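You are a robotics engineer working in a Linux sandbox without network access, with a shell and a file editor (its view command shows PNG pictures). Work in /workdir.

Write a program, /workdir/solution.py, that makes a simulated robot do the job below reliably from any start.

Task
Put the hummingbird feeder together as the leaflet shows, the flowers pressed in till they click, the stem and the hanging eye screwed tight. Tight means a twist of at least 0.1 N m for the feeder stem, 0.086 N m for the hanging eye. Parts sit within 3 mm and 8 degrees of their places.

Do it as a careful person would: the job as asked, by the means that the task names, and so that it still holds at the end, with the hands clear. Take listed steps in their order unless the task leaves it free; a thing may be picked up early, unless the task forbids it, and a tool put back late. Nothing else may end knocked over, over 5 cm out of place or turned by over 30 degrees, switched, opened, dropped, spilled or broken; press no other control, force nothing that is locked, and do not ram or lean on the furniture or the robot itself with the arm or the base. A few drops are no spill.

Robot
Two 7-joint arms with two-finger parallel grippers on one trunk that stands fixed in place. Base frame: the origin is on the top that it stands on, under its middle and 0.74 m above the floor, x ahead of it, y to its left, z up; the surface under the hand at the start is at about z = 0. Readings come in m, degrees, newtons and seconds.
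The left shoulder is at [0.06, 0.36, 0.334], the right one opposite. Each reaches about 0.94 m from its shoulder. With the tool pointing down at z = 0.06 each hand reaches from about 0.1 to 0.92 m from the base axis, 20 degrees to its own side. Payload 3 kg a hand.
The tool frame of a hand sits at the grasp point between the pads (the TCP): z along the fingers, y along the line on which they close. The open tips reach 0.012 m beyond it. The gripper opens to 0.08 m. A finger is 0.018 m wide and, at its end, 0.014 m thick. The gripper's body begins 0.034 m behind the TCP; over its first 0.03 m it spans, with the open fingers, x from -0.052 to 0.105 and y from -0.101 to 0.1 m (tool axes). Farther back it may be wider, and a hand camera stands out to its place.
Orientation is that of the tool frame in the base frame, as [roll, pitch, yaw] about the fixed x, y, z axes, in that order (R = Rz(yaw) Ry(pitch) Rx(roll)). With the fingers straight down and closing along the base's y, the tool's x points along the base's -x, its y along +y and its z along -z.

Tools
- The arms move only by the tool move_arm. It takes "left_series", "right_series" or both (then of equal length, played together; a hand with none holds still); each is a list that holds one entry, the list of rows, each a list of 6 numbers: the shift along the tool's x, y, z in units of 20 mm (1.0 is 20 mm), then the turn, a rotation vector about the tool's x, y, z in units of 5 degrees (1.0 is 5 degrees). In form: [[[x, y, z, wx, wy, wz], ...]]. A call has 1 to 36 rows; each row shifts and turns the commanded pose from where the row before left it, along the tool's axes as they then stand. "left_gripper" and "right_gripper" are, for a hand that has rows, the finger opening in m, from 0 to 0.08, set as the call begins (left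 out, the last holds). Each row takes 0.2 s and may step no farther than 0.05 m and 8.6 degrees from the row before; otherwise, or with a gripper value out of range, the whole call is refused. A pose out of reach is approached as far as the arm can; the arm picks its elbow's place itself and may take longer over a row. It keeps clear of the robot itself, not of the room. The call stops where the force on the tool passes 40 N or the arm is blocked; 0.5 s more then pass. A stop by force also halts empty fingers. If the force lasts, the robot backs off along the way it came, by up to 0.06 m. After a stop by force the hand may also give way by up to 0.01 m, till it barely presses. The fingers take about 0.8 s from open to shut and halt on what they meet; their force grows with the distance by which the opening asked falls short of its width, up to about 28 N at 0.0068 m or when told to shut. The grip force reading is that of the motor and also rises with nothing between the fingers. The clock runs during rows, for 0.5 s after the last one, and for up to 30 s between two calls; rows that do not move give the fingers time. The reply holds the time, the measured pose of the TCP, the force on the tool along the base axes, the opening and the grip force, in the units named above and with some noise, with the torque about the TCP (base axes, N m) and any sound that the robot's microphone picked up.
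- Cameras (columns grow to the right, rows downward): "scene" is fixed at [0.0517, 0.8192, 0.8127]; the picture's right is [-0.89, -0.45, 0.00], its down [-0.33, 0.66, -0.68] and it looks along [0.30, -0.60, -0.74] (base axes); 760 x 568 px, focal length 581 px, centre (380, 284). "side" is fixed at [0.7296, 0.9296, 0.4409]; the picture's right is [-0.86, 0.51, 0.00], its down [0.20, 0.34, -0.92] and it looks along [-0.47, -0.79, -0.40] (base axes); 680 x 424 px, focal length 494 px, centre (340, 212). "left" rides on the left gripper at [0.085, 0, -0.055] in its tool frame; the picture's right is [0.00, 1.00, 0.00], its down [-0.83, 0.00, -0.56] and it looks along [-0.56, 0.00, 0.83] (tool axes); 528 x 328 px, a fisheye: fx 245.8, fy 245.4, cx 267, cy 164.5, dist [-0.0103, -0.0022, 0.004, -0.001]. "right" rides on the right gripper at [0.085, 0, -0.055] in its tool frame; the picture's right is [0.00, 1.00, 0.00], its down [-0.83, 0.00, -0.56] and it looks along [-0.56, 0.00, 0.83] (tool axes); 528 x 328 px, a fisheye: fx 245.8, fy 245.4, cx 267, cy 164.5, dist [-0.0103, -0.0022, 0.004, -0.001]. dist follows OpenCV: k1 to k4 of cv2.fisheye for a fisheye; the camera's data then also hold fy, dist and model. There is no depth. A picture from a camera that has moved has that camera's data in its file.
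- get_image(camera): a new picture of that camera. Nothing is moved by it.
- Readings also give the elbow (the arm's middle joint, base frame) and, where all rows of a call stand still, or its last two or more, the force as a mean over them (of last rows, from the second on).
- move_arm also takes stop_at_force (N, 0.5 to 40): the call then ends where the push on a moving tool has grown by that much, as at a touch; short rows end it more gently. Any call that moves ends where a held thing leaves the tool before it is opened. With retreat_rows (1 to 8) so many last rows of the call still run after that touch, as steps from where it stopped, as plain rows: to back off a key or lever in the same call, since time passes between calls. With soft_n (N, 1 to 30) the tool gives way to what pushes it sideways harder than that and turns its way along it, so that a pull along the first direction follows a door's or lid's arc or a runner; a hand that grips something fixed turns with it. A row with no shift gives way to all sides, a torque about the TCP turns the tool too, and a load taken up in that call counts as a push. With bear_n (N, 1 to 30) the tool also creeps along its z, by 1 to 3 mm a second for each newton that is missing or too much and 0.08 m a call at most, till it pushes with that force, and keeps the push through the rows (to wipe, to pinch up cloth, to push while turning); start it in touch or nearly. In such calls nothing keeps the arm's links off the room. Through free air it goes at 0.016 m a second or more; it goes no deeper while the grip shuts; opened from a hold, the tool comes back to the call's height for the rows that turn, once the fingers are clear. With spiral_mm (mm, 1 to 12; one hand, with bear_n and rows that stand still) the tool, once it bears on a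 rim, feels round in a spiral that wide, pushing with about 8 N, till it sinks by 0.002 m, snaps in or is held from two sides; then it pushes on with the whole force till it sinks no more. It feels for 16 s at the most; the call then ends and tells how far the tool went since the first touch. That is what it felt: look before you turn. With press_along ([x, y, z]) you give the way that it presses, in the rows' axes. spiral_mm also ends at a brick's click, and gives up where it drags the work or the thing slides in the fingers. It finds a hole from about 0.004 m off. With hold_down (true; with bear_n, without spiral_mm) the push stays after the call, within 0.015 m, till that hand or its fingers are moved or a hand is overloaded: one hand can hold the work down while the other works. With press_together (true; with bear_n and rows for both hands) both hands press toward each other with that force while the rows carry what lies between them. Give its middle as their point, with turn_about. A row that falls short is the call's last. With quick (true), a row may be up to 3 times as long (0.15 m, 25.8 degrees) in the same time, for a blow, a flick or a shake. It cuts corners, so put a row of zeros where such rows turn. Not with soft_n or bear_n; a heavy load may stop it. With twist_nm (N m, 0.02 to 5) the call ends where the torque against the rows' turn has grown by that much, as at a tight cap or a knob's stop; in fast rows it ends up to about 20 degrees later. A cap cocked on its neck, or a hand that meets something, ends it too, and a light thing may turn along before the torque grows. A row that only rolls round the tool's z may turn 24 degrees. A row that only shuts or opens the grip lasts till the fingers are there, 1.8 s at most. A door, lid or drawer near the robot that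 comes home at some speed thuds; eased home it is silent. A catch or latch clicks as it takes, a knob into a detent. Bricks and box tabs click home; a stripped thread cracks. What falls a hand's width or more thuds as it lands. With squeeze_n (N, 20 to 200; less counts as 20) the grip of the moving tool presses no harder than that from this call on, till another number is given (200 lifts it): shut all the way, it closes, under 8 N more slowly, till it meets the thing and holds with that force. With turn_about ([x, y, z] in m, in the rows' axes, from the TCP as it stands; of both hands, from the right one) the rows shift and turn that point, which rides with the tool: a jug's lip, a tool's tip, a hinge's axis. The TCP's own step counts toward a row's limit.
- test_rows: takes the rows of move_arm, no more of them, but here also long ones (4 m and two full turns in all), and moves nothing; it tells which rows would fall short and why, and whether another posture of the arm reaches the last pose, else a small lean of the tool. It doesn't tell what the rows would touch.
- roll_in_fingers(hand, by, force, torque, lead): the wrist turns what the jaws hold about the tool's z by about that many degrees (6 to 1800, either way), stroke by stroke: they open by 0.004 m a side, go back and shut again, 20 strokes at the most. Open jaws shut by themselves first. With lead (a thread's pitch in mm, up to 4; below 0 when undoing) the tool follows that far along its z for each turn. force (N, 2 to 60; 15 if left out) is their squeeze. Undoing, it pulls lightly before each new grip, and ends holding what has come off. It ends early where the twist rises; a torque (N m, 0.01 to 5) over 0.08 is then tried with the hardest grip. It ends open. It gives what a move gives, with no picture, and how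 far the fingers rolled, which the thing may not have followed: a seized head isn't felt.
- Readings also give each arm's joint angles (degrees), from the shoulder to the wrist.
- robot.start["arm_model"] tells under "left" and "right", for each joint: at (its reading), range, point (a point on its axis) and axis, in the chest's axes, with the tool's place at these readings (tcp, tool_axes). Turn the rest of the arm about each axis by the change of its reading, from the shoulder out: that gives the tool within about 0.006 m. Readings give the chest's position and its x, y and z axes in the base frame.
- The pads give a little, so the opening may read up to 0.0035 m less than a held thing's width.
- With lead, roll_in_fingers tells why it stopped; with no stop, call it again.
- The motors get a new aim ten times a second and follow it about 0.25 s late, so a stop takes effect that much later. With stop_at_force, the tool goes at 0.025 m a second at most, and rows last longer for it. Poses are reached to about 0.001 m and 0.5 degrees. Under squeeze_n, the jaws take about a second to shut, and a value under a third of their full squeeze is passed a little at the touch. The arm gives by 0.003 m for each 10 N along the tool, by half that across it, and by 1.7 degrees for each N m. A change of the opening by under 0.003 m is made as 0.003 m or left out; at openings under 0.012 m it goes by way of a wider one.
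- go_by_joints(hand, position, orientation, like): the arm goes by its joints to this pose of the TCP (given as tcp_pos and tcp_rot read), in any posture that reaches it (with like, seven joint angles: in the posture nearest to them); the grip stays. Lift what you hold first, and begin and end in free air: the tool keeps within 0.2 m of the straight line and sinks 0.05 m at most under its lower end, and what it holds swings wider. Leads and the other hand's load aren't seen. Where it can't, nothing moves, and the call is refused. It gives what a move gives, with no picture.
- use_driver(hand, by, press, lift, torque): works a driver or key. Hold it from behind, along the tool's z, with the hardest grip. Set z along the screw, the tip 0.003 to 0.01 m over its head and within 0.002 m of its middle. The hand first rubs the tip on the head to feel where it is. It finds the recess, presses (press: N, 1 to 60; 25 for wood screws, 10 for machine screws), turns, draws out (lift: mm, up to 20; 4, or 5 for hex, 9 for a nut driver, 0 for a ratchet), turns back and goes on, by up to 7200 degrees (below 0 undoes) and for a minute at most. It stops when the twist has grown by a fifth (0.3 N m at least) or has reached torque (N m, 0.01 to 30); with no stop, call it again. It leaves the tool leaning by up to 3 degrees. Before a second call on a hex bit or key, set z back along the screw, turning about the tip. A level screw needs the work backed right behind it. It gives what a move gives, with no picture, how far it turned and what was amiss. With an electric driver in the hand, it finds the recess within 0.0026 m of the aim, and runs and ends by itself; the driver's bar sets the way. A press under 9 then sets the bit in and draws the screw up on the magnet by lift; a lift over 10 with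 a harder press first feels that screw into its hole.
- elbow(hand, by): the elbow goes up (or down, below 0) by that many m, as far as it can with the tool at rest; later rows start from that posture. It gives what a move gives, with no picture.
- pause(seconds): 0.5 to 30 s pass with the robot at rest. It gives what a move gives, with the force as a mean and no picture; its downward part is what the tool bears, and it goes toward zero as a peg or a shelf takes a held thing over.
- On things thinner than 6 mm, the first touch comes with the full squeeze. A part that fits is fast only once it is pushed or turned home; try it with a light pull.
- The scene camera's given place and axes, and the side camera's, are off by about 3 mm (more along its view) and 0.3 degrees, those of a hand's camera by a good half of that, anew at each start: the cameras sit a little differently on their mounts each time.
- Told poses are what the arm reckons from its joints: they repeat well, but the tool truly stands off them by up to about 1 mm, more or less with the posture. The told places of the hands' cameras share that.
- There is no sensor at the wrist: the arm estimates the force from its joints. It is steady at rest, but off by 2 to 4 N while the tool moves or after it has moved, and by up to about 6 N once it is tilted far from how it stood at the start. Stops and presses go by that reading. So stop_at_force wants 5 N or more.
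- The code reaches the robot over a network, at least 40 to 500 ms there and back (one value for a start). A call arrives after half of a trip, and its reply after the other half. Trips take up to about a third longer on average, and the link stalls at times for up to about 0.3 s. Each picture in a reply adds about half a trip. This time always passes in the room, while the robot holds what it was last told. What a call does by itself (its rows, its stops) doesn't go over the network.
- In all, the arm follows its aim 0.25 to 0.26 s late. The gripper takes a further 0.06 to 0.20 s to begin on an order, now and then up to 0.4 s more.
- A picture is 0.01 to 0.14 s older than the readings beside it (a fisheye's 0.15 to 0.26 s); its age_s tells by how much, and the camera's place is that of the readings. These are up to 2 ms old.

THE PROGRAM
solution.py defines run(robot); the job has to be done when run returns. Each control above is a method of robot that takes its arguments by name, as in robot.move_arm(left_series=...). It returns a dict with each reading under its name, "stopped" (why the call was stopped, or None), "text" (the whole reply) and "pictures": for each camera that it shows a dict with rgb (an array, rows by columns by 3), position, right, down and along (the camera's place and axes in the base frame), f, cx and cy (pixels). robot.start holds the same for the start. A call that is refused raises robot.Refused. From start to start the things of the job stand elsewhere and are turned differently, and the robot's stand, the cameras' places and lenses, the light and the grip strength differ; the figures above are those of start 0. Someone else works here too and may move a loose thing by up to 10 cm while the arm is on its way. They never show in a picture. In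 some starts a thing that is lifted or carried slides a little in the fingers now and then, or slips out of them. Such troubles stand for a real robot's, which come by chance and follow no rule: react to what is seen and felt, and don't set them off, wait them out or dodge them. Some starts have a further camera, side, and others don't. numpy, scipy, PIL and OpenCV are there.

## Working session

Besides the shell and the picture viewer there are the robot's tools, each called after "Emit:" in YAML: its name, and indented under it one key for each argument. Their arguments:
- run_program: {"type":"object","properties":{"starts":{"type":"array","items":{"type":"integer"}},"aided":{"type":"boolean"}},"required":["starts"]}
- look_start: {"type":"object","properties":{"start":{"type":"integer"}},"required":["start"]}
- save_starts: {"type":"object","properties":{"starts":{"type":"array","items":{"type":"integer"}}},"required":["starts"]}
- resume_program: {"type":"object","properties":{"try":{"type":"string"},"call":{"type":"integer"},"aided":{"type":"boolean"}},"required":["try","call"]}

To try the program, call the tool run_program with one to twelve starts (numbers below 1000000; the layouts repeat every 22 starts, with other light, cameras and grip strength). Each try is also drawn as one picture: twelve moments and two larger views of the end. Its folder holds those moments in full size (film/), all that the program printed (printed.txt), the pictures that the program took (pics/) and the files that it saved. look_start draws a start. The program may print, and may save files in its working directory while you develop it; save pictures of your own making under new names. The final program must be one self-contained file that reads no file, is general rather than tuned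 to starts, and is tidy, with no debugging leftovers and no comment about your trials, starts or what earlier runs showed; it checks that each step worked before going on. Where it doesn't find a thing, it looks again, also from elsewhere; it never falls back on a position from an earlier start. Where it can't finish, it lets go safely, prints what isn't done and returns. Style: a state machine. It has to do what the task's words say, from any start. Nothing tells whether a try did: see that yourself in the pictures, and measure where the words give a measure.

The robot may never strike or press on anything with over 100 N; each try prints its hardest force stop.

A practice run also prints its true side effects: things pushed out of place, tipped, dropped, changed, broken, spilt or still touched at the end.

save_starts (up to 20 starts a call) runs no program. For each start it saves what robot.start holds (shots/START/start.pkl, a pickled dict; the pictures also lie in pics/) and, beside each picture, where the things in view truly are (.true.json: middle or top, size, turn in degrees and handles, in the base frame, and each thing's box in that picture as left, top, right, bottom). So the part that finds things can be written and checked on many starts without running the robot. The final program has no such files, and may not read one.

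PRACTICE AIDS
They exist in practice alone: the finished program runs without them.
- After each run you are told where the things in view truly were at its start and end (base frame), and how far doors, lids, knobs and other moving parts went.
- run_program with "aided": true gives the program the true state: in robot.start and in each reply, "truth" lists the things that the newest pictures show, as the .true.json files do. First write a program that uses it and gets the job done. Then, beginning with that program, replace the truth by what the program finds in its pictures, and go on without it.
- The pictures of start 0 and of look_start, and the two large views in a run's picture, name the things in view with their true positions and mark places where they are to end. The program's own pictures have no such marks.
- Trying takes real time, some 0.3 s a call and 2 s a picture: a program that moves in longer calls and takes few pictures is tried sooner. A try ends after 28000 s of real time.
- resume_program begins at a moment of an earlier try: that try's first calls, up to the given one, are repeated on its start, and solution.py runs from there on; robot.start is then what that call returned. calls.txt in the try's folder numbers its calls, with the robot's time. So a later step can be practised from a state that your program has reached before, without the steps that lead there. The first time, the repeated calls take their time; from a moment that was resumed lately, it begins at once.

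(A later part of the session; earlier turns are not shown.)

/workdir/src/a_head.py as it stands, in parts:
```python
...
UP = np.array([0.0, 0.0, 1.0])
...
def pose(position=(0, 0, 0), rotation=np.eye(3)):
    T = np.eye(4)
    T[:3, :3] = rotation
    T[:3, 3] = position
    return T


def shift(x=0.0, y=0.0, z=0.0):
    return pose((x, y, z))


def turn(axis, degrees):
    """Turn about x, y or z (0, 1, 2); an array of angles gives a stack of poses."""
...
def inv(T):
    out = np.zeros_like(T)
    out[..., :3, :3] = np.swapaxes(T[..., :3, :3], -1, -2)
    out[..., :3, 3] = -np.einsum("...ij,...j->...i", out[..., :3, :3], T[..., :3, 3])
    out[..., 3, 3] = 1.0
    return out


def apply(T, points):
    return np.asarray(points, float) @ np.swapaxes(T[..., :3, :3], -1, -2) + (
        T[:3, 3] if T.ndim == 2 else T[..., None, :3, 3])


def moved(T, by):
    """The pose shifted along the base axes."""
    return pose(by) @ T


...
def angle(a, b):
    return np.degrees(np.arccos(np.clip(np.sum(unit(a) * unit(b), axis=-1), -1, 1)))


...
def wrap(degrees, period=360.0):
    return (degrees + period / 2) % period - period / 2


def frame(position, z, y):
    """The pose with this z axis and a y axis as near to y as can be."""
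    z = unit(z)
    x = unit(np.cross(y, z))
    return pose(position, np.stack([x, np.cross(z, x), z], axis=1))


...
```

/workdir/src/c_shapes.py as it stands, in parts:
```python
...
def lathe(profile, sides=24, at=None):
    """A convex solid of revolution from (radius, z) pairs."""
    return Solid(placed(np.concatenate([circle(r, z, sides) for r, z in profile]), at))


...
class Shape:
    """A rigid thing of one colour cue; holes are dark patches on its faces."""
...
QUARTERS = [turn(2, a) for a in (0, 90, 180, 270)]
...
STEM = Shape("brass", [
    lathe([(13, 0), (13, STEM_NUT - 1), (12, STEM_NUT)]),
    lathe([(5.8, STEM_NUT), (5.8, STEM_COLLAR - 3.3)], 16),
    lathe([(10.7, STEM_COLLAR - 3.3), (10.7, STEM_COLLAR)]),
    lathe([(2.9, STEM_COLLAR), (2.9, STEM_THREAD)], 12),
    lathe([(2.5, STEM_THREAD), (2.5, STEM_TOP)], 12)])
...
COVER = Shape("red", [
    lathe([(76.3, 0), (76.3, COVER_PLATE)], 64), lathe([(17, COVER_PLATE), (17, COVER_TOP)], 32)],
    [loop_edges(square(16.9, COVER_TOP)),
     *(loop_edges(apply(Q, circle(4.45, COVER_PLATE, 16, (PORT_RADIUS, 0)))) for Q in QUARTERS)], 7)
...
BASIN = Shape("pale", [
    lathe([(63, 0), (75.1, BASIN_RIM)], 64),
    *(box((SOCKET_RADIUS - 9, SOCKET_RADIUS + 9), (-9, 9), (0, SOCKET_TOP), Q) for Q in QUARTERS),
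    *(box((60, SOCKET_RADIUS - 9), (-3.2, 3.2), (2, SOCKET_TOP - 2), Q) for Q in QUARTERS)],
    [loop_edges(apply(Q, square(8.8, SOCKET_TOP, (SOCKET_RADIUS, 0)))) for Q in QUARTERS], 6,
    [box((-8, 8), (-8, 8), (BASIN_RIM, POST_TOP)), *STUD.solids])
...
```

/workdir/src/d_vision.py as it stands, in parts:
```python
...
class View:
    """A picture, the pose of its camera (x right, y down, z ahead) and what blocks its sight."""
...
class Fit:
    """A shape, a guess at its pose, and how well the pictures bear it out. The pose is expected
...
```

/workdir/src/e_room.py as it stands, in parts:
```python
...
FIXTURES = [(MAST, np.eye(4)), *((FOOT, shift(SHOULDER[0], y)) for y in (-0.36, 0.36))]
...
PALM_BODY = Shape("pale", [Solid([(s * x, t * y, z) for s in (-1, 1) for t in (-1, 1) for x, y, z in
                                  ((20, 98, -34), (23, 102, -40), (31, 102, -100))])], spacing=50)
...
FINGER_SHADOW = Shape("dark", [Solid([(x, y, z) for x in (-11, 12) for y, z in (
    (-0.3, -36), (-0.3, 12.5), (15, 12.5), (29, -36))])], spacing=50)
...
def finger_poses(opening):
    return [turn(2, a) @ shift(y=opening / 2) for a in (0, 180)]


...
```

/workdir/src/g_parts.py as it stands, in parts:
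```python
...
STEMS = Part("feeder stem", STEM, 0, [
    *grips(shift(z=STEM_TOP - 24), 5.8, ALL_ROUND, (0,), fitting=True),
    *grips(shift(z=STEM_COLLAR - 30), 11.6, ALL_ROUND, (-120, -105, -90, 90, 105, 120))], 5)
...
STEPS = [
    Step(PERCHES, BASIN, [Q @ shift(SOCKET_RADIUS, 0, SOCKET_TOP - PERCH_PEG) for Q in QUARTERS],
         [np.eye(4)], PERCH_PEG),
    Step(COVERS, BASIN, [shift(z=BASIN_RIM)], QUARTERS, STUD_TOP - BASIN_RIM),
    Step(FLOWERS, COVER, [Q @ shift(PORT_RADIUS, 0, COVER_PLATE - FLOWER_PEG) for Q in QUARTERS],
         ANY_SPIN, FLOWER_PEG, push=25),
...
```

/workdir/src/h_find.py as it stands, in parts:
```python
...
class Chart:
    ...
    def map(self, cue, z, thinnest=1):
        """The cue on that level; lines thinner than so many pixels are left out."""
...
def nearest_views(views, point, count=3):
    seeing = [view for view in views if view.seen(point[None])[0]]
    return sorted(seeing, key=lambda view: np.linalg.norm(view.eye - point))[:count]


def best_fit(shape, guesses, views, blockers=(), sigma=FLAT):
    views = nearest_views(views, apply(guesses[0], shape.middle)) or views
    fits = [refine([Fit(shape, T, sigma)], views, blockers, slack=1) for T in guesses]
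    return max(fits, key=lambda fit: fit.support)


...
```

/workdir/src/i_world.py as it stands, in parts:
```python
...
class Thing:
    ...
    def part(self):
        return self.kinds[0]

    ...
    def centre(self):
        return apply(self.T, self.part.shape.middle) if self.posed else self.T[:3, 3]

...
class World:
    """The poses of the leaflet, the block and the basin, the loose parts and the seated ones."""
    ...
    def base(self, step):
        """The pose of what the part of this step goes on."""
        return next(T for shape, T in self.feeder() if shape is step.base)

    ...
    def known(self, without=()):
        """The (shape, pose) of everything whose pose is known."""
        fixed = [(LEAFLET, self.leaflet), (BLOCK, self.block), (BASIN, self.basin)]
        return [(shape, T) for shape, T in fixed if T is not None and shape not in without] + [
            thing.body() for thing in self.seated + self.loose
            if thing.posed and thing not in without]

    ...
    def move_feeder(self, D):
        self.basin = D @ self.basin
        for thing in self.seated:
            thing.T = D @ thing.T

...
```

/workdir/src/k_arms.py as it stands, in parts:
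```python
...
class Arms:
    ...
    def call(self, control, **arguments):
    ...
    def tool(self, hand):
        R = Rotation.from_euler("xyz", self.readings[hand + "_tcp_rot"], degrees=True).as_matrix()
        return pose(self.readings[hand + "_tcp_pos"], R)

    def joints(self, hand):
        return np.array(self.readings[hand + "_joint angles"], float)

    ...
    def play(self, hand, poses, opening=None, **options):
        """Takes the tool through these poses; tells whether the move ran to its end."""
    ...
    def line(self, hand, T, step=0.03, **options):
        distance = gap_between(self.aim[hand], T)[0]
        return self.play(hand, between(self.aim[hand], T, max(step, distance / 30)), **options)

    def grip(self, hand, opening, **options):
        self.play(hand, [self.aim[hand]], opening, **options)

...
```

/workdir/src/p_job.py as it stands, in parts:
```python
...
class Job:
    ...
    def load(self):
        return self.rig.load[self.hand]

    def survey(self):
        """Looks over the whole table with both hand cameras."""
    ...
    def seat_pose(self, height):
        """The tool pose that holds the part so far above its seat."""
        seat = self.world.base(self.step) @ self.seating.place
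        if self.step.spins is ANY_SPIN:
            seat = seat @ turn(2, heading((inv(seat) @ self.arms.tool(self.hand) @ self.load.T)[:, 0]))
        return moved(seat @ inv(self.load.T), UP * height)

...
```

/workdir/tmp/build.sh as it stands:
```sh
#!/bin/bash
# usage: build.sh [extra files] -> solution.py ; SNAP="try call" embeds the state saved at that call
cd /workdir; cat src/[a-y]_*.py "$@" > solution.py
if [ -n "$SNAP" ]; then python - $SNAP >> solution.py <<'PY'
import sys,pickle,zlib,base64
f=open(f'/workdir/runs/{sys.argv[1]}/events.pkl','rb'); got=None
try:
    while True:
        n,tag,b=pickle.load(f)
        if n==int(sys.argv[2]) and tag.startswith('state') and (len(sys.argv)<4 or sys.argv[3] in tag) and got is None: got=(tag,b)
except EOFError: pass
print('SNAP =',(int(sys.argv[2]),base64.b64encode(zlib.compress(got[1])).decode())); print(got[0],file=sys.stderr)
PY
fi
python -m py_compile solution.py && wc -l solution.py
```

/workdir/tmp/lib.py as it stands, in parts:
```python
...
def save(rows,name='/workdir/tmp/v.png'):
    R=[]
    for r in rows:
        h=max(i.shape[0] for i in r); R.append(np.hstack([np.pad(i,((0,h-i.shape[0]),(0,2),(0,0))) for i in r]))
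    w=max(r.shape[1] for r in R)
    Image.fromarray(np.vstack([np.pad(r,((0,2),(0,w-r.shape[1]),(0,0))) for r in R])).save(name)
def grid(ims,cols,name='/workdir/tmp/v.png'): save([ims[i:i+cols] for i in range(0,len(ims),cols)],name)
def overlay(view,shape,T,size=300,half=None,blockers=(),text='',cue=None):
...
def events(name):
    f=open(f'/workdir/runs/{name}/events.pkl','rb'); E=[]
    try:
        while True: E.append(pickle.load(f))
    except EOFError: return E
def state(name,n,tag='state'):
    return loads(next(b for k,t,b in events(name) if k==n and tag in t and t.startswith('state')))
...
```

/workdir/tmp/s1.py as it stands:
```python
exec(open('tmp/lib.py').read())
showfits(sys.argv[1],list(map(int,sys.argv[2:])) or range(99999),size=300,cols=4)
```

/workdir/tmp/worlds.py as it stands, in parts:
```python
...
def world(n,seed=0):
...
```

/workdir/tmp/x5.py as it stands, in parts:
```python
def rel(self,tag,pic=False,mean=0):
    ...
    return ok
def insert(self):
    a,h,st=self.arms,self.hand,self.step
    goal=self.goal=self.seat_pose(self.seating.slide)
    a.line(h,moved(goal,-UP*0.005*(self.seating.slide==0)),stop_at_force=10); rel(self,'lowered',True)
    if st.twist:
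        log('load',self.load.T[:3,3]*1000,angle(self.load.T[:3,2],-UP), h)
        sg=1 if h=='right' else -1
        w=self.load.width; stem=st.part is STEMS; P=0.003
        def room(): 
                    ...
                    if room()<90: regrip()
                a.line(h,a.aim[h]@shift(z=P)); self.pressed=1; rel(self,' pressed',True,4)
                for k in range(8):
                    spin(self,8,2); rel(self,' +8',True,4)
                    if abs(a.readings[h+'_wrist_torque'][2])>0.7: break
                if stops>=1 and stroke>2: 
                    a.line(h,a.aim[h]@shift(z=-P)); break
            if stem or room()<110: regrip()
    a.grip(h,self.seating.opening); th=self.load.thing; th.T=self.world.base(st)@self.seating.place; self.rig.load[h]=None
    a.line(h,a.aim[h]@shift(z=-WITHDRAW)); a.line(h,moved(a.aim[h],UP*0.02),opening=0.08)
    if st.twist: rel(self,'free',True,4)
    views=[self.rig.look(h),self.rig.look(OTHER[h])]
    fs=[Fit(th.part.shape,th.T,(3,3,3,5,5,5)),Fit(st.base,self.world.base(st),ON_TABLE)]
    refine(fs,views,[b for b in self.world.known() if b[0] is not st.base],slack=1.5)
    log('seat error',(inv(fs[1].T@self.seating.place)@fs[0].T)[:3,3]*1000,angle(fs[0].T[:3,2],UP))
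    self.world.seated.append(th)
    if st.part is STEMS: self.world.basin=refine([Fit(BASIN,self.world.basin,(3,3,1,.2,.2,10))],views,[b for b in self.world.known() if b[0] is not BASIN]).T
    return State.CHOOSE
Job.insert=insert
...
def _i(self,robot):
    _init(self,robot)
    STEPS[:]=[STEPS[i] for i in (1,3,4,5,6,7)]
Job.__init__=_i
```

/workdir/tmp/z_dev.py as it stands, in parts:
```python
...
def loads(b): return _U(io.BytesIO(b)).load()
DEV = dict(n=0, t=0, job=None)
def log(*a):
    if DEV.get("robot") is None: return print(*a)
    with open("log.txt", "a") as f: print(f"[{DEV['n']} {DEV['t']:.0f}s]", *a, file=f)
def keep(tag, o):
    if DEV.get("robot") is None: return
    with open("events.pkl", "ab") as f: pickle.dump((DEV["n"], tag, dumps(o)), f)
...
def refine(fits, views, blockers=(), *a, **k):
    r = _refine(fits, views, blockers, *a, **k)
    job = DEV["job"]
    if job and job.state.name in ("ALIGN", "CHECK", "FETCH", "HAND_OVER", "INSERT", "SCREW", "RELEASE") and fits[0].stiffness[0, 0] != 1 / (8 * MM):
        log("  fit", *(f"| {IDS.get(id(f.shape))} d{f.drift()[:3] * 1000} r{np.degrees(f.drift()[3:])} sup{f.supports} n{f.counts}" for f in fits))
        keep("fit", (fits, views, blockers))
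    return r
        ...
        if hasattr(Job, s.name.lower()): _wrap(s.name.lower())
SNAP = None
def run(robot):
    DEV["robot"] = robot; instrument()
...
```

```bash
cd /workdir; python - <<'E'
s=open('tmp/x5.py').read()
a=s.index('def insert'); b=s.index("    a.grip(h,self.seating.opening)")
s=s[:a]+'''def helix(self,deg,step,**o):
    a,h=self.arms,self.hand
    n=int(np.ceil(abs(deg)/step)); T=a.aim[h]; A=self.axis
    return a.play(h,[moved(A@turn(2,-d)@inv(A)@T,-UP*max(d,0)/360*0.0009) for d in np.arange(1,n+1)*deg/n],**o)
def insert(self):
    a,h,st=self.arms,self.hand,self.step
    goal=self.goal=self.seat_pose(self.seating.slide)
    a.line(h,moved(goal,-UP*0.005*(self.seating.slide==0)),stop_at_force=10); rel(self,'lowered',True)
    if st.twist:
        log('load',self.load.T[:3,3]*1000,angle(self.load.T[:3,2],-UP), h)
        self.axis=pose((a.aim[h]@self.load.T)[:3,3])
        sg=1 if h=='right' else -1
        w=self.load.width; stem=st.part is STEMS; P=0.003
        def room(): 
            j=a.joints(h)[6]; return (105-j) if sg>0 else (j+195)
        def regrip():
            a.line(h,moved(a.aim[h],UP*P)); a.grip(h,w+0.009 if stem else 0.036)
            T=a.aim[h]; a.line(h,frame([*self.axis[:2,3],T[2,3]],-UP,T[:3,1]))
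            helix(self,-(min(270,290-room()) if stem else 180),24); a.grip(h,0); a.line(h,moved(a.aim[h],-UP*P))
        a.line(h,moved(a.aim[h],-UP*P)); total=0
        while total<(1700 if stem else 1000):
            amount=min(room(),270 if stem else 180)
            helix(self,amount,15); total+=amount; rel(self,'turn %d'%total,True)
            if room()<110: regrip()
        if stem:
            for k in range(10): helix(self,10,5); rel(self,' +10',True)
            a.line(h,moved(a.aim[h],UP*P))
        else:
            def yaw(): return next(t['yaw'] for t in DEV['truth'] if 'eye' in t['name'])
            hard=0
            for k in range(60):
                if room()<30: regrip()
                y=yaw(); d=8 if hard else 20
                helix(self,d,4); total+=d; rel(self,' +%d'%total,True)
                if a.readings[h+'_wrist_torque'][2]>0.3 or abs(wrap(yaw()-y))<d*0.6 or hard:
                    hard+=1
                    if hard==6: a.line(h,moved(a.aim[h],-UP*P)); rel(self,'more press')
                    if hard>14: break
            a.line(h,moved(a.aim[h],UP*P*2))
'''+s[b:]
s=s.replace("(1,3,4,5,6,7)","(1,3,7)").replace("    if st.twist: rel(self,'free',True,4)\n","")
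s=s.replace("    if st.part is STEMS: self.world.basin=refine([Fit(BASIN,self.world.basin,(3,3,1,.2,.2,10))],views,[b for b in self.world.known() if b[0] is not BASIN]).T\n","    if st.part is STEMS: self.world.move_feeder(fs[1].T@inv(self.world.base(st)))\n")
open('tmp/x5.py','w').write(s)
E
tmp/build.sh tmp/z_dev.py tmp/x5.py
```

```text
2454 solution.py
```

Emit:
run_program:
  starts: [3,23]
  aided: true

```text
start 3: the program ran to its end; ended at 83 s after 42 calls; force stops 0; side effects: none; picture: runs/023_start3/film.png
truly, at the start (base frame, m): feeder basin middle [0.329, 0.118, 0.032], turned 5.0 degrees; feeder cover middle [0.312, 0.381, 0.011], turned -158.0 degrees; perch middle [0.498, 0.114, 0.009], turned 7.0 degrees; perch middle [0.316, -0.401, 0.009], turned -80.0 degrees; perch middle [0.118, -0.16, 0.009], turned -86.0 degrees; perch middle [0.402, -0.345, 0.014], turned 152.0 degrees; rain guard middle [0.557, 0.44, 0.024], turned -86.0 degrees; bead middle [0.303, 0.633, 0.009], turned -153.0 degrees; ant moat middle [0.409, 0.634, 0.015], turned 91.0 degrees; feeding flower middle [0.466, -0.039, 0.014], turned 21.0 degrees; feeding flower middle [0.342, -0.325, 0.012], turned -81.0 degrees; feeding flower middle [0.472, -0.109, 0.012], turned 159.0 degrees; feeding flower middle [0.232, -0.256, 0.012], turned -46.0 degrees; feeder stem middle [0.425, -0.115, 0.081], turned -91.0 degrees; hanging eye middle [0.505, 0.563, 0.012], turned -30.0 degrees; leaflet middle [0.674, 0.11, 0.133], turned -90.0 degrees
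truly, at the end (base frame, m): feeder basin middle [0.329, 0.118, 0.032], turned 5.0 degrees; feeder cover middle [0.272, 0.316, 0.011], turned -158.0 degrees; perch middle [0.498, 0.114, 0.009], turned 7.0 degrees; perch middle [0.316, -0.401, 0.009], turned -80.0 degrees; perch middle [0.118, -0.16, 0.009], turned -86.0 degrees; perch middle [0.402, -0.345, 0.014], turned 152.0 degrees; rain guard middle [0.557, 0.44, 0.024], turned -86.0 degrees; bead middle [0.303, 0.633, 0.009], turned -153.0 degrees; ant moat middle [0.409, 0.634, 0.015], turned 91.0 degrees; feeding flower middle [0.466, -0.039, 0.014], turned 21.0 degrees; feeding flower middle [0.342, -0.325, 0.012], turned -81.0 degrees; feeding flower middle [0.472, -0.109, 0.012], turned 159.0 degrees; feeding flower middle [0.232, -0.256, 0.012], turned -46.0 degrees; feeder stem middle [0.425, -0.115, 0.081], turned -91.0 degrees; hanging eye middle [0.505, 0.563, 0.012], turned -30.0 degrees; leaflet middle [0.674, 0.11, 0.133], turned -90.0 degrees
seated 0 t 82 cpu 16 ['there is no room to take the feeder cover']

start 23: the program ran to its end; ended at 630 s after 374 calls; force stops 0; side effects: none; picture: runs/023_start23/film.png
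truly, at the start (base frame, m): feeder basin middle [0.219, 0.169, 0.032], turned 160.0 degrees; feeder cover middle [0.262, 0.422, 0.011], turned -103.0 degrees; perch middle [0.136, -0.143, 0.009], turned 68.0 degrees; perch middle [0.415, 0.073, 0.009], turned -25.0 degrees; perch middle [0.529, -0.064, 0.009], turned -34.0 degrees; perch middle [0.474, -0.225, 0.009], turned -43.0 degrees; rain guard middle [0.46, 0.408, 0.024], turned -94.0 degrees; bead middle [0.63, 0.6, 0.009], turned -91.0 degrees; ant moat middle [0.261, 0.612, 0.015], turned 23.0 degrees; feeding flower middle [0.477, 0.18, 0.012], turned 70.0 degrees; feeding flower middle [0.332, 0.002, 0.012], turned 172.0 degrees; feeding flower middle [0.167, -0.036, 0.012], turned -15.0 degrees; feeding flower middle [0.188, -0.291, 0.012], turned -136.0 degrees; feeder stem middle [0.408, -0.118, 0.081], turned -90.0 degrees; hanging eye middle [0.452, 0.529, 0.012], turned -127.0 degrees; leaflet middle [0.667, 0.103, 0.133], turned -93.0 degrees
truly, at the end (base frame, m): feeder basin middle [0.214, 0.174, 0.032], turned 121.0 degrees; feeder cover middle [0.214, 0.174, 0.045], turned -59.0 degrees; perch middle [0.136, -0.143, 0.009], turned 68.0 degrees; perch middle [0.415, 0.073, 0.009], turned -25.0 degrees; perch middle [0.529, -0.064, 0.009], turned -34.0 degrees; perch middle [0.474, -0.225, 0.009], turned -43.0 degrees; rain guard middle [0.46, 0.408, 0.024], turned -94.0 degrees; bead middle [0.63, 0.6, 0.009], turned -91.0 degrees; ant moat middle [0.261, 0.612, 0.015], turned 23.0 degrees; feeding flower middle [0.477, 0.18, 0.012], turned 70.0 degrees; feeding flower middle [0.332, 0.002, 0.012], turned 172.0 degrees; feeding flower middle [0.167, -0.036, 0.012], turned -15.0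 degrees; feeding flower middle [0.188, -0.291, 0.012], turned -136.0 degrees; feeder stem middle [0.214, 0.174, 0.131], turned -130.0 degrees; hanging eye middle [0.214, 0.174, 0.22], turned 141.0 degrees; leaflet middle [0.667, 0.103, 0.133], turned -93.0 degrees
seated 3 t 628 cpu 28 []
```

```bash
cd /workdir; grep -E "turn| \+|press|lowered|load|seat error|free" runs/023_start23/log.txt | sed -e "s/[(),']//g" | cut -c1-150
```

```text
[59 111s] lowered z 0.1 Fz -1.5 Mz -0.01 j7 -105 gap 33.4 in row 2 right hand: the force on the tool changed sin 160 0 0.032 ver -20 0 0.045 tem -90 0
[65 117s] seat error [ 0.64  0.02 -0.03] 0.16054995130838262
[100 188s] lowered z 3.5 Fz 1.4 Mz 0.26 j7 -40 gap 6.1 in row 1 right hand: the force on the tool changed sin 160 0 0.032 tem -86 0 0.135
[100 188s] load [  0.55  -0.45 125.59] 0.33582706601065104 right
[103 192s] turn 145 z 3.0 Fz 2.9 Mz -0.11 j7 101 gap 6.1  sin 158 0 0.032 tem 129 0 0.135
[111 208s] turn 412 z 2.4 Fz 3.8 Mz -0.14 j7 98 gap 6.1  sin 158 0 0.032 tem -139 0 0.134
[119 225s] turn 682 z 2.7 Fz 2.3 Mz 0.05 j7 98 gap 6.1  sin 157 0 0.032 tem -49 0 0.133
[127 241s] turn 952 z 2.2 Fz 3.9 Mz 0.17 j7 98 gap 6.1  sin 157 0 0.032 tem 41 0 0.132
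[135 258s] turn 1222 z 2.5 Fz 4.1 Mz 0.05 j7 98 gap 6.1  sin 157 0 0.032 tem 132 0 0.132
[143 274s] turn 1492 z 2.4 Fz 4.1 Mz -0.01 j7 98 gap 6.1  sin 150 0 0.032 tem -100 0 0.131
[151 291s] turn 1762 z 2.5 Fz 4.7 Mz -0.09 j7 97 gap 5.3  sin 130 0 0.032 tem -120 0 0.131
[159 304s]  +10 z 3.3 Fz 5.1 Mz 0.1 j7 -157 gap 6.1  sin 133 0 0.032 tem -117 0 0.131
[161 306s]  +10 z 3.3 Fz 5.0 Mz 0.1 j7 -147 gap 6.1  sin 132 0 0.032 tem -118 0 0.131
[163 308s]  +10 z 3.2 Fz 4.6 Mz 0.07 j7 -137 gap 6.1  sin 131 0 0.032 tem -119 0 0.131
[165 310s]  +10 z 3.5 Fz 5.5 Mz -0.08 j7 -127 gap 6.1  sin 129 0 0.032 tem -121 0 0.131
[167 312s]  +10 z 3.5 Fz 4.0 Mz 0.21 j7 -117 gap 6.1  sin 128 0 0.032 tem -122 0 0.131
[169 314s]  +10 z 3.5 Fz 4.6 Mz 0.06 j7 -107 gap 6.1  sin 126 0 0.032 tem -124 0 0.131
[171 316s]  +10 z 3.4 Fz 6.0 Mz 0.27 j7 -98 gap 5.7  sin 126 0 0.032 tem -125 0 0.131
[173 319s]  +10 z 3.4 Fz 5.7 Mz -0.04 j7 -88 gap 5.7  sin 125 0 0.032 tem -126 0 0.131
[175 321s]  +10 z 3.2 Fz 6.0 Mz -0.03 j7 -78 gap 5.7  sin 124 0 0.032 tem -126 0 0.131
[177 323s]  +10 z 3.2 Fz 6.0 Mz -0.01 j7 -68 gap 5.3  sin 124 0 0.032 tem -127 0 0.131
[184 331s] seat error [-0.04  0.14 -0.63] 0.5464450619382083
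[250 451s] lowered z 7.1 Fz 0.5 Mz 0.09 j7 -34 gap 4.9 in row 1 right hand: the force on the tool changed sin 123 0 0.033 tem -127 0 0.132 eye 112 1 0
[250 451s] load [-0.8  -0.24 29.43] 4.776749164985502 right
[253 456s] turn 138 z 6.1 Fz 3.0 Mz -0.09 j7 97 gap 4.9  sin 122 0 0.032 tem -128 0 0.131 eye -27 0 0.223
[261 471s] turn 318 z 6.3 Fz 2.9 Mz 0.0 j7 102 gap 4.9  sin 122 0 0.032 tem -128 0 0.131 eye 153 0 0.223
[269 484s] turn 498 z 6.5 Fz 1.3 Mz 0.02 j7 101 gap 4.9  sin 121 0 0.032 tem -129 0 0.131 eye -27 0 0.222
[277 497s] turn 678 z 6.3 Fz 1.6 Mz 0.14 j7 101 gap 4.9  sin 122 0 0.032 tem -129 0 0.131 eye 153 0 0.222
[285 510s] turn 858 z 6.1 Fz 2.4 Mz 0.04 j7 101 gap 4.9  sin 121 0 0.032 tem -129 0 0.131 eye -27 0 0.221
[293 525s] turn 1038 z 6.3 Fz 2.8 Mz 0.08 j7 101 gap 4.2  sin 121 0 0.032 tem -129 0 0.131 eye 153 0 0.221
[301 537s]  +1058 z 6.3 Fz 3.6 Mz -0.08 j7 -57 gap 4.2  sin 121 0 0.032 tem -129 0 0.131 eye 133 0 0.221
[303 540s]  +1078 z 6.3 Fz 3.1 Mz 0.0 j7 -38 gap 4.2  sin 121 0 0.032 tem -129 0 0.131 eye 113 0 0.221
[305 542s]  +1098 z 6.2 Fz 3.1 Mz 0.06 j7 -18 gap 4.2  sin 121 0 0.032 tem -129 0 0.131 eye 93 0 0.221
[307 545s]  +1118 z 6.2 Fz 3.6 Mz 0.12 j7 2 gap 4.2  sin 121 0 0.032 tem -129 0 0.131 eye 73 0 0.221
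[309 548s]  +1138 z 6.1 Fz 2.0 Mz 0.08 j7 22 gap 4.2  sin 121 0 0.032 tem -129 0 0.131 eye 53 0 0.221
[311 551s]  +1158 z 6.1 Fz 3.1 Mz -0.04 j7 42 gap 4.2  sin 121 0 0.032 tem -129 0 0.131 eye 33 0 0.22
[313 553s]  +1178 z 6.0 Fz 2.5 Mz -0.17 j7 62 gap 4.2  sin 121 0 0.032 tem -129 0 0.131 eye 13 0 0.22
[315 556s]  +1198 z 5.8 Fz 2.7 Mz -0.12 j7 82 gap 4.2  sin 121 0 0.032 tem -130 0 0.131 eye -7 0 0.22
[323 569s]  +1218 z 7.5 Fz 4.5 Mz -0.28 j7 -77 gap 4.2  sin 121 0 0.032 tem -130 0 0.131 eye -27 0 0.22
[325 572s]  +1238 z 7.4 Fz 6.2 Mz -0.09 j7 -57 gap 4.2  sin 121 0 0.032 tem -130 0 0.131 eye -47 0 0.22
[327 575s]  +1258 z 7.4 Fz 4.9 Mz -0.13 j7 -37 gap 4.2  sin 121 0 0.032 tem -130 0 0.131 eye -67 0 0.22
[329 578s]  +1278 z 7.3 Fz 4.1 Mz -0.04 j7 -18 gap 4.2  sin 121 0 0.032 tem -130 0 0.131 eye -87 0 0.22
[331 580s]  +1298 z 7.3 Fz 5.5 Mz 0.31 j7 2 gap 4.2  sin 121 0 0.032 tem -130 0 0.131 eye -107 0 0.22
[333 582s]  +1306 z 7.3 Fz 5.0 Mz 0.06 j7 10 gap 4.2  sin 121 0 0.032 tem -130 0 0.131 eye -115 0 0.22
[335 584s]  +1314 z 7.2 Fz 4.9 Mz -0.08 j7 18 gap 4.2  sin 121 0 0.032 tem -130 0 0.131 eye -123 0 0.22
[337 586s]  +1322 z 7.2 Fz 4.2 Mz -0.18 j7 26 gap 4.2  sin 121 0 0.032 tem -130 0 0.131 eye -131 0 0.22
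[339 588s]  +1330 z 7.2 Fz 4.7 Mz 0.07 j7 34 gap 4.2  sin 121 0 0.032 tem -130 0 0.131 eye -139 0 0.22
[341 590s]  +1338 z 7.2 Fz 4.7 Mz -0.04 j7 42 gap 4.2  sin 121 0 0.032 tem -130 0 0.131 eye -147 0 0.22
[342 592s] more press z 7.1 Fz 10.9 Mz -0.03 j7 42 gap 4.2 
[344 594s]  +1346 z 7.1 Fz 11.0 Mz 0.25 j7 50 gap 4.2  sin 121 0 0.032 tem -130 0 0.131 eye -155 0 0.22
[346 596s]  +1354 z 7.1 Fz 11.5 Mz -0.04 j7 57 gap 4.2  sin 121 0 0.032 tem -130 0 0.131 eye -163 0 0.22
[348 598s]  +1362 z 7.0 Fz 10.4 Mz -0.09 j7 65 gap 4.6  sin 121 0 0.032 tem -130 0 0.131 eye -171 0 0.22
[350 600s]  +1370 z 6.9 Fz 11.6 Mz 0.09 j7 74 gap 4.6  sin 121 0 0.032 tem -130 0 0.131 eye -179 0 0.22
[352 602s]  +1378 z 6.9 Fz 10.8 Mz -0.07 j7 81 gap 4.6  sin 121 0 0.032 tem -130 0 0.131 eye 173 0 0.22
[360 613s]  +1386 z 3.8 Fz 4.9 Mz 0.05 j7 -88 gap 4.9  sin 121 0 0.032 tem -130 0 0.131 eye 165 0 0.22
[362 615s]  +1394 z 3.8 Fz 3.9 Mz -0.11 j7 -80 gap 4.9  sin 121 0 0.032 tem -130 0 0.131 eye 157 0 0.22
[364 618s]  +1402 z 3.8 Fz 4.4 Mz -0.04 j7 -72 gap 4.9  sin 121 0 0.032 tem -130 0 0.131 eye 149 0 0.22
[366 620s]  +1410 z 3.7 Fz 5.0 Mz 0.03 j7 -64 gap 4.9  sin 121 0 0.032 tem -130 0 0.131 eye 141 0 0.22
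[373 628s] seat error [-0.48  0.33  1.12] 4.4645564296443405
```

```bash
cd /workdir; python - <<'E'
s=open('tmp/x5.py').read()
a=s.index("        w=self.load.width; stem="); b=s.index("    a.grip(h,self.seating.opening)")
s=s[:a]+'''        w=self.load.width; stem=st.part is STEMS; P=0.005
        def room(): 
            j=a.joints(h)[6]; return (105-j) if sg>0 else (j+195)
        def up(): a.line(h,moved(a.aim[h],UP*P)); a.grip(h,w+0.009 if stem else 0.038)
        def regrip(z,back):
            a.aim[h]=T=a.tool(h); a.line(h,frame([*self.axis[:2,3],z],-UP,T[:3,1]))
            helix(self,-back,24); a.grip(h,0); a.line(h,moved(a.aim[h],-UP*P))
        def roll(tq,by=30):
            t=DEV['t']; r=a.call('roll_in_fingers',hand=h,by=by,force=60,torque=tq); log('  roll %.2f'%tq,'%.0fs'%(DEV['t']-t),[l for l in r['text'].split('\\n') if not l.startswith(('left_','right_','t:','chest','left joints','right joints'))]); rel(self,'  rolled',True)
        z0=a.aim[h][2,3]; a.line(h,moved(a.aim[h],-UP*P)); total=0
        if not stem: z0=(a.aim[h]@self.load.T)[2,3]+P+0.014
        while total<1650:
            amount=min(room()-(0 if total==0 else 45),240)
            helix(self,amount,15); total+=amount; rel(self,'turn %d'%total,True)
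            if total>900: roll(0.12); total+=30
            else: up()
            regrip(z0-min(total,1450)/360*0.0009,max(min(285,290-room()),5))
        for tq in (0.1,0.12,0.15,0.2,0.3,0.45)[:5 if stem else 6]:
            roll(tq); regrip(z0-0.0036,5)
        a.line(h,moved(a.aim[h],UP*P))
        if not stem: self.seating.opening=0.038
'''+s[b:]
open('tmp/x5.py','w').write(s)
E
tmp/build.sh tmp/z_dev.py tmp/x5.py; python tmp/s1.py 023_start23 373 245 242 248; grep -n "fit" runs/023_start23/log.txt | tail -6 | cut -c1-220
```

```text
2448 solution.py
54:[224 411s]   fit | EYE d[ 0.05 -0.53 -0.67] r[-0.96 -1.46  1.97] sup[0.65 0.76] n[91 65]
55:[228 417s]   fit | EYE d[0.35 0.15 0.21] r[-1.08 -1.59 -0.93] sup[0.68 0.58] n[93 49]
56:[236 428s]   fit | EYE d[-0.56 -0.45  0.11] r[-0.02  1.11 -1.57] sup[0.84 0.77] n[87 79]
58:[243 442s]   fit | EYE d[ 0.1  -0.28  0.17] r[2.7  0.45 0.42] sup[0.83 0.85] n[86 60] | STEM d[-0.19  0.06 -1.36] r[ 0.06 -0.01 -0.33] sup[0.81 0.9 ] n[159 256]
59:[247 447s]   fit | EYE d[ 0.04 -0.16 -0.17] r[1.48 0.54 0.08] sup[0.74 0.8 ] n[77 55] | STEM d[-0.42  0.02  0.12] r[0.15 0.04 0.13] sup[0.7  0.88] n[156 283]
97:[373 628s]   fit | EYE d[-0.18  0.37  0.5 ] r[ 1.52 -3.88 17.53] sup[0.81 0.68] n[113 137] | STEM d[ 0.71  0.34 -0.57] r[-0.04 -0.04 -0.48] sup[0.89 0.9 ] n[111 230]
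```

Emit:
run_program:
  starts: [25,23]
  aided: true

```text
start 25: the program ran to its end; ended at 76 s after 59 calls; force stops 0; side effects: none; picture: runs/024_start25/film.png
truly, at the start (base frame, m): feeder basin middle [0.329, 0.118, 0.032], turned 5.0 degrees; feeder cover middle [0.311, 0.381, 0.011], turned -158.0 degrees; perch middle [0.498, 0.114, 0.009], turned 7.0 degrees; perch middle [0.316, -0.401, 0.009], turned -80.0 degrees; perch middle [0.402, -0.345, 0.014], turned 152.0 degrees; rain guard middle [0.557, 0.44, 0.024], turned -86.0 degrees; bead middle [0.303, 0.633, 0.009], turned -153.0 degrees; ant moat middle [0.409, 0.634, 0.015], turned 91.0 degrees; feeding flower middle [0.466, -0.039, 0.014], turned 21.0 degrees; feeding flower middle [0.342, -0.325, 0.012], turned -81.0 degrees; feeding flower middle [0.472, -0.109, 0.012], turned 159.0 degrees; feeding flower middle [0.232, -0.255, 0.012], turned -46.0 degrees; feeder stem middle [0.425, -0.114, 0.081], turned -91.0 degrees; hanging eye middle [0.505, 0.563, 0.012], turned -30.0 degrees; drying block middle [0.352, -0.15, 0.013], turned -91.0 degrees; leaflet middle [0.674, 0.11, 0.133], turned -90.0 degrees
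truly, at the end (base frame, m): feeder basin middle [0.328, 0.118, 0.032], turned 5.0 degrees; feeder cover middle [0.328, 0.119, 0.045], turned -175.0 degrees; perch middle [0.498, 0.114, 0.009], turned 7.0 degrees; perch middle [0.316, -0.401, 0.009], turned -80.0 degrees; perch middle [0.118, -0.16, 0.009], turned -86.0 degrees; perch middle [0.402, -0.345, 0.014], turned 152.0 degrees; rain guard middle [0.557, 0.44, 0.024], turned -86.0 degrees; bead middle [0.303, 0.633, 0.009], turned -153.0 degrees; ant moat middle [0.409, 0.634, 0.015], turned 91.0 degrees; feeding flower middle [0.466, -0.039, 0.014], turned 21.0 degrees; feeding flower middle [0.342, -0.325, 0.012], turned -81.0 degrees; feeding flower middle [0.472, -0.109, 0.012], turned 159.0 degrees; feeding flower middle [0.232, -0.255, 0.012], turned -46.0 degrees; feeder stem middle [0.425, -0.114, 0.081], turned -91.0 degrees; hanging eye middle [0.505, 0.563, 0.012], turned -30.0 degrees; drying block middle [0.352, -0.15, 0.013], turned -91.0 degrees
seated 1 t 76 cpu 12 ['no feeder stem is to be seen']

start 23: the program ran to its end; ended at 102 s after 52 calls; force stops 0; side effects: hb cover is still touched; picture: runs/024_start23/film.png
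truly, at the start (base frame, m): feeder basin middle [0.219, 0.169, 0.032], turned 160.0 degrees; feeder cover middle [0.262, 0.422, 0.011], turned -103.0 degrees; perch middle [0.136, -0.143, 0.009], turned 68.0 degrees; perch middle [0.415, 0.073, 0.009], turned -25.0 degrees; perch middle [0.529, -0.064, 0.009], turned -34.0 degrees; perch middle [0.474, -0.225, 0.009], turned -43.0 degrees; rain guard middle [0.46, 0.408, 0.024], turned -94.0 degrees; bead middle [0.63, 0.6, 0.009], turned -91.0 degrees; ant moat middle [0.261, 0.612, 0.015], turned 23.0 degrees; feeding flower middle [0.477, 0.18, 0.012], turned 70.0 degrees; feeding flower middle [0.332, 0.002, 0.012], turned 172.0 degrees; feeding flower middle [0.167, -0.036, 0.012], turned -15.0 degrees; feeding flower middle [0.188, -0.291, 0.012], turned -136.0 degrees; feeder stem middle [0.408, -0.118, 0.081], turned -90.0 degrees; hanging eye middle [0.452, 0.529, 0.012], turned -127.0 degrees; leaflet middle [0.667, 0.103, 0.133], turned -93.0 degrees
truly, at the end (base frame, m): feeder basin middle [0.196, 0.103, 0.032], turned 159.0 degrees; feeder cover middle [0.217, 0.169, 0.117], turned -19.0 degrees; perch middle [0.136, -0.143, 0.009], turned 68.0 degrees; perch middle [0.415, 0.073, 0.009], turned -25.0 degrees; perch middle [0.529, -0.064, 0.009], turned -34.0 degrees; perch middle [0.474, -0.225, 0.009], turned -43.0 degrees; rain guard middle [0.46, 0.408, 0.024], turned -94.0 degrees; bead middle [0.63, 0.6, 0.009], turned -91.0 degrees; ant moat middle [0.261, 0.612, 0.015], turned 23.0 degrees; feeding flower middle [0.477, 0.18, 0.012], turned 70.0 degrees; feeding flower middle [0.332, 0.002, 0.012], turned 172.0 degrees; feeding flower middle [0.167, -0.036, 0.012], turned -15.0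 degrees; feeding flower middle [0.188, -0.291, 0.012], turned -136.0 degrees; feeder stem middle [0.408, -0.118, 0.081], turned -90.0 degrees; hanging eye middle [0.452, 0.529, 0.012], turned -127.0 degrees; drying block middle [0.335, -0.155, 0.013], turned -90.0 degrees
seated 0 t 101 cpu 13 ['the feeder cover and its place cannot be made out']
```

```bash
cd /workdir; export OMP_NUM_THREADS=1 OPENBLAS_NUM_THREADS=1; cat > tmp/t31.py <<'E'
exec(open('tmp/lib.py').read())
ims=[]
for k,t,b in events('023_start23'):
    if t=='fit' and k in (373,247,243,236):
        fits,views,bl=loads(b); f=fits[0]
        for v in views[:2]: ims.append(overlay(v,f.shape,f.T,300,blockers=list(bl)+[(o.shape,o.T) for o in fits if o is not f],text=str(k)))
grid(ims,4)
E
python tmp/t31.py
```

```text
(no output)
```

View /workdir/tmp/v.png

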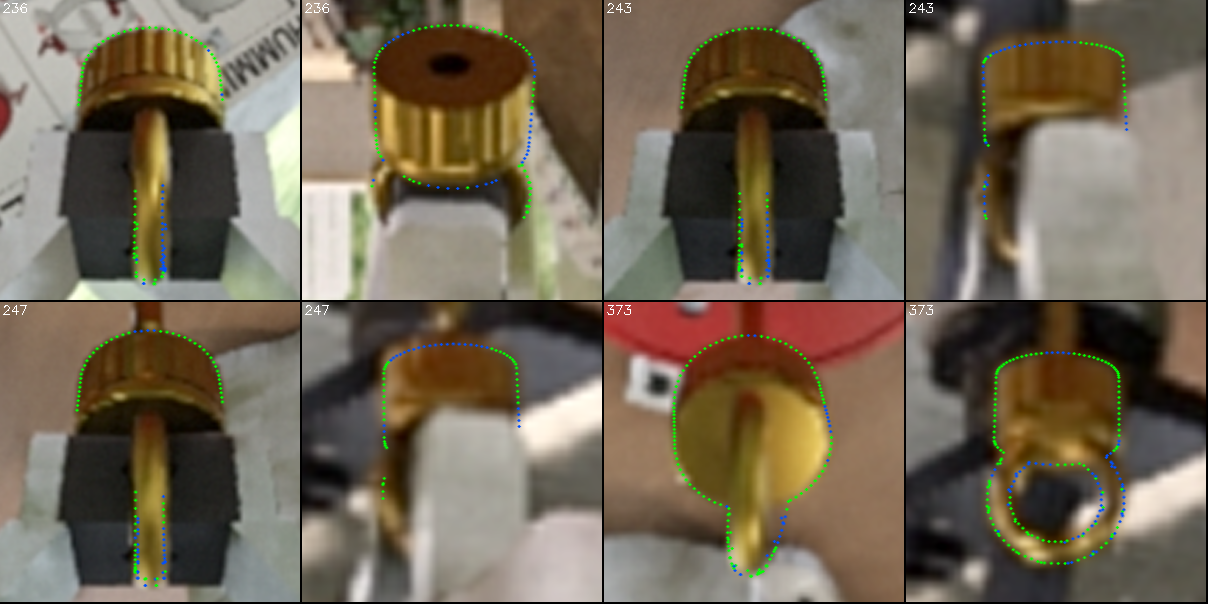

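```bash
cd /workdir; export OMP_NUM_THREADS=1 OPENBLAS_NUM_THREADS=1; cat >> tmp/lib.py <<'E'
def survey_views(name):
    """the views of the first survey, rebuilt from the saved pictures"""
    E=events(name); return loads(next(b for k,t,b in E if t=='survey'))
E
python - <<'E'
s=open('tmp/z_dev.py').read()
s=s.replace("SNAP = None\n","""_survey = World.survey
def _survey2(self, views, *a, **k):
    keep("survey", views); r = _survey(self, views, *a, **k)
    log("  survey", [(t.part.name[-6:], *(t.centre[:2] * 1000).round().astype(int).tolist()) for t in self.loose]); return r
World.survey = _survey2
SNAP = None
""",1)
open('tmp/z_dev.py','w').write(s)
E
ls runs/024_start25/pics | head -20; cat runs/024_start25/pics/$(ls runs/024_start25/pics | grep json | sed -n 3p) | head -c 600
```

```text
000_left.json
000_left.png
000_right.json
000_right.png
000_scene.json
000_scene.png
000_side.json
000_side.png
007_left.json
007_left.png
010_left.json
010_left.png
014_left.json
014_left.png
017_left.json
017_left.png
022_right.json
022_right.png
026_right.json
026_right.png
{"position": [0.7471, 0.5569, 1.0207], "right": [-0.6721, 0.7404, 0.0], "down": [0.648, 0.5883, -0.4837], "along": [-0.3582, -0.3251, -0.8752], "f": 651.6, "cx": 380.0, "cy": 284.0, "age_s": 0.043}
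```

```bash
cd /workdir; export OMP_NUM_THREADS=1 OPENBLAS_NUM_THREADS=1; cat >> tmp/lib.py <<'E'
def pic_view(name,file,job):
    def cam(f):
        j=json.load(open(f'/workdir/runs/{name}/pics/{f}.json')); return j,pose(j['position'],np.array([j['right'],j['down'],j['along']]).T)
    h=file.split('_')[1]; first=state(name,0); j0,C0=cam('000_'+h); j,C=cam(file)
    T=C@inv(C0)@first.arms.tool(h); T=pose(T[:3,3],Rotation.from_matrix(T[:3,:3]).as_matrix())
    j['rgb']=np.array(Image.open(f'/workdir/runs/{name}/pics/{file}.png').convert('RGB'))
    return View(j,T@job.arms.mount[h],[(PALM_BODY,T),*FIXTURES,*((FINGER_SHADOW,T@F) for F in finger_poses(0.08))])
def hand_pics(name): return [f[:-4] for f in sorted(os.listdir(f'/workdir/runs/{name}/pics')) if f.endswith(('left.png','right.png')) and not f.startswith('000')]
E
cat > tmp/t32.py <<'E'
exec(open('tmp/lib.py').read())
name='024_start25'; job=state(name,0); V=[pic_view(name,f,job) for f in hand_pics(name)[:7]]
w=job.world; w.survey(V,[s.part for s in STEPS])
chart=w.chart(V)
image = np.mean([cv2.dilate(chart.map("brass", z), np.ones((2, 2))) for z in np.arange(0.04, 0.125, 0.012)], axis=0)
image = cv2.blur(image, (2, 2)); xy = chart.xy[np.unravel_index(np.argmax(image), image.shape)]; print(xy,image.max())
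T=shift(0.425,-0.114,0.006)
vs=nearest_views(V,apply(T,STEM.middle))
f=best_fit(STEM,[pose((*xy,0.006))],V,w.known(),(20,20,1,2,2,1)); print(f.support,f.T[:3,3])
save([[overlay(v,STEM,T,250,half=60) for v in vs]+[cv2.resize(np.dstack([np.clip(image*500,0,255)]*3).astype(np.uint8),None,fx=1,fy=1)],[overlay(v,STEM,T,250,half=60,cue='brass') for v in vs]])
E
python tmp/t32.py
```

```text
  survey [(' cover', 310, 380), (' guard', 555, 439), ('r stem', 423, -115), ('perch', 316, -403), ('perch', 116, -160), ('perch', 496, 114), ('perch', 401, -346), ('flower', 341, -324), ('flower', 472, -109), ('flower', 507, 567), ('flower', 229, -254), ('flower', 465, -40), ('bead', 302, 633), ('t moat', 410, 635)]
[ 0.43 -0.1 ] 0.8103629
0.2195845697329377 [ 0.42 -0.11  0.01]
```

View /workdir/tmp/v.png

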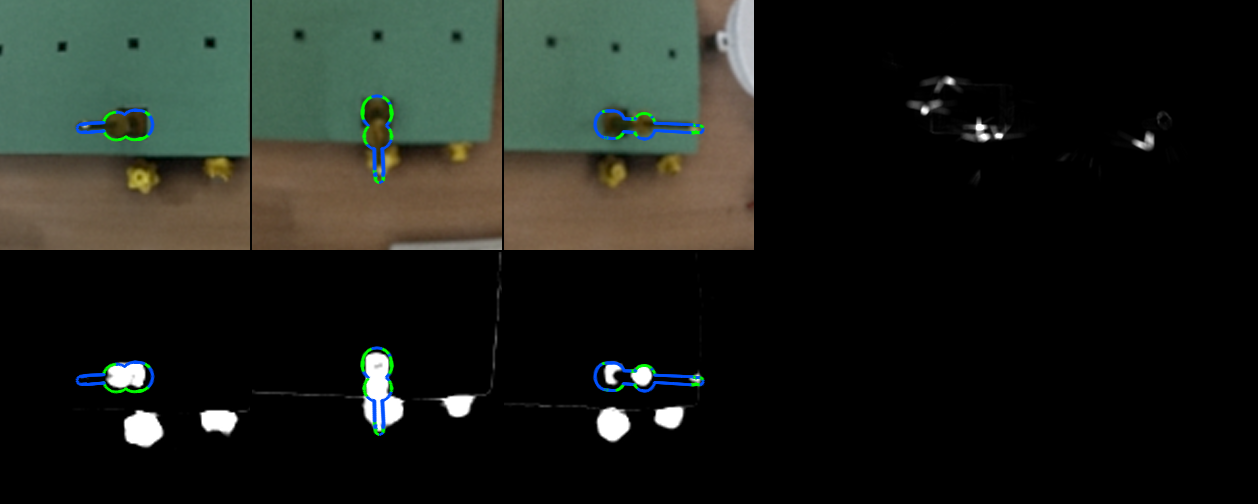

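```bash
cd /workdir; export OMP_NUM_THREADS=1 OPENBLAS_NUM_THREADS=1; grep -v "  fit" runs/020_start4/log.txt | cut -c1-150 | sed -n '8,30p'; cat > tmp/t33.py <<'E'
exec(open('tmp/lib.py').read())
ims=[]
for k,t,b in events('020_start4'):
    if t=='fit' and k>70:
        fits,views,bl=loads(b)
        if len(fits)==2 and fits[1].shape is COVER:
            for v in views:
                c=apply(fits[1].T,np.array([apply(Q,[0.053,0,0.0061]) for Q in QUARTERS]))
                i=np.argmin(np.linalg.norm(c-fits[0].T[:3,3],axis=1))
                P=Shape('red',[lathe([(4.45,0),(4.45,0.1)],16)])
                ims.append(overlay(v,P,pose(c[i]),200,half=40,text=str(k)))
grid(ims,6)
E
python tmp/t33.py
```

```text
[61 99s] seat error [0.23 0.15 0.2 ] 0.17155440857581963
[61 99s] INSERT -> CHOOSE  cpu 0
[61 99s] CHOOSE -> INSPECT  cpu 0
[71 116s] INSPECT -> FETCH ('feeding flower', array([0.3 , 0.05, 0.01]), 'tilt 0') cpu 2
[83 140s] FETCH -> ALIGN right cpu 2
[95 156s] ALIGN -> INSERT  cpu 1
[96 157s] lowered [ 0.11 -0.16 11.81] F [ 0.5 -1.1 -0.1] M [0.01 0.   0.06] j7 -15 gap 12.9 stopped in row 1 (right hand): the force on the tool chang
[97 160s] bear 10 [0.31 0.04 4.41] F [-0.7 -3.8  9.9] M [ 0.17 -0.03  0.08] j7 -15 gap 12.9  ['heard: snap']
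[98 162s] bear 15 [0.31 0.14 4.41] F [-3.3 -6.2 16.2] M [ 0.09 -0.02  0.05] j7 -15 gap 12.9  []
[99 164s] bear 20 [0.41 0.44 3.61] F [-2.1 -7.  20.1] M [0.12 0.03 0.12] j7 -15 gap 12.9  []
[100 167s] bear 25 [0.41 0.54 3.61] F [-2.9 -9.1 24.8] M [0.1  0.07 0.13] j7 -15 gap 12.9  []
[101 169s] bear 30 [0.41 0.54 3.51] F [ -3.7 -11.3  29.4] M [0.11 0.09 0.15] j7 -15 gap 12.9  []
[107 175s] seat error [ 0.15 -0.34  2.86] 1.6949906114830577
[107 175s] INSERT -> CHOOSE  cpu 0
[107 175s] CHOOSE -> INSPECT  cpu 0
[115 190s] INSPECT SETBACK the feeding flower cannot be made out
[115 190s] RECOVER -> DONE  cpu 0
```

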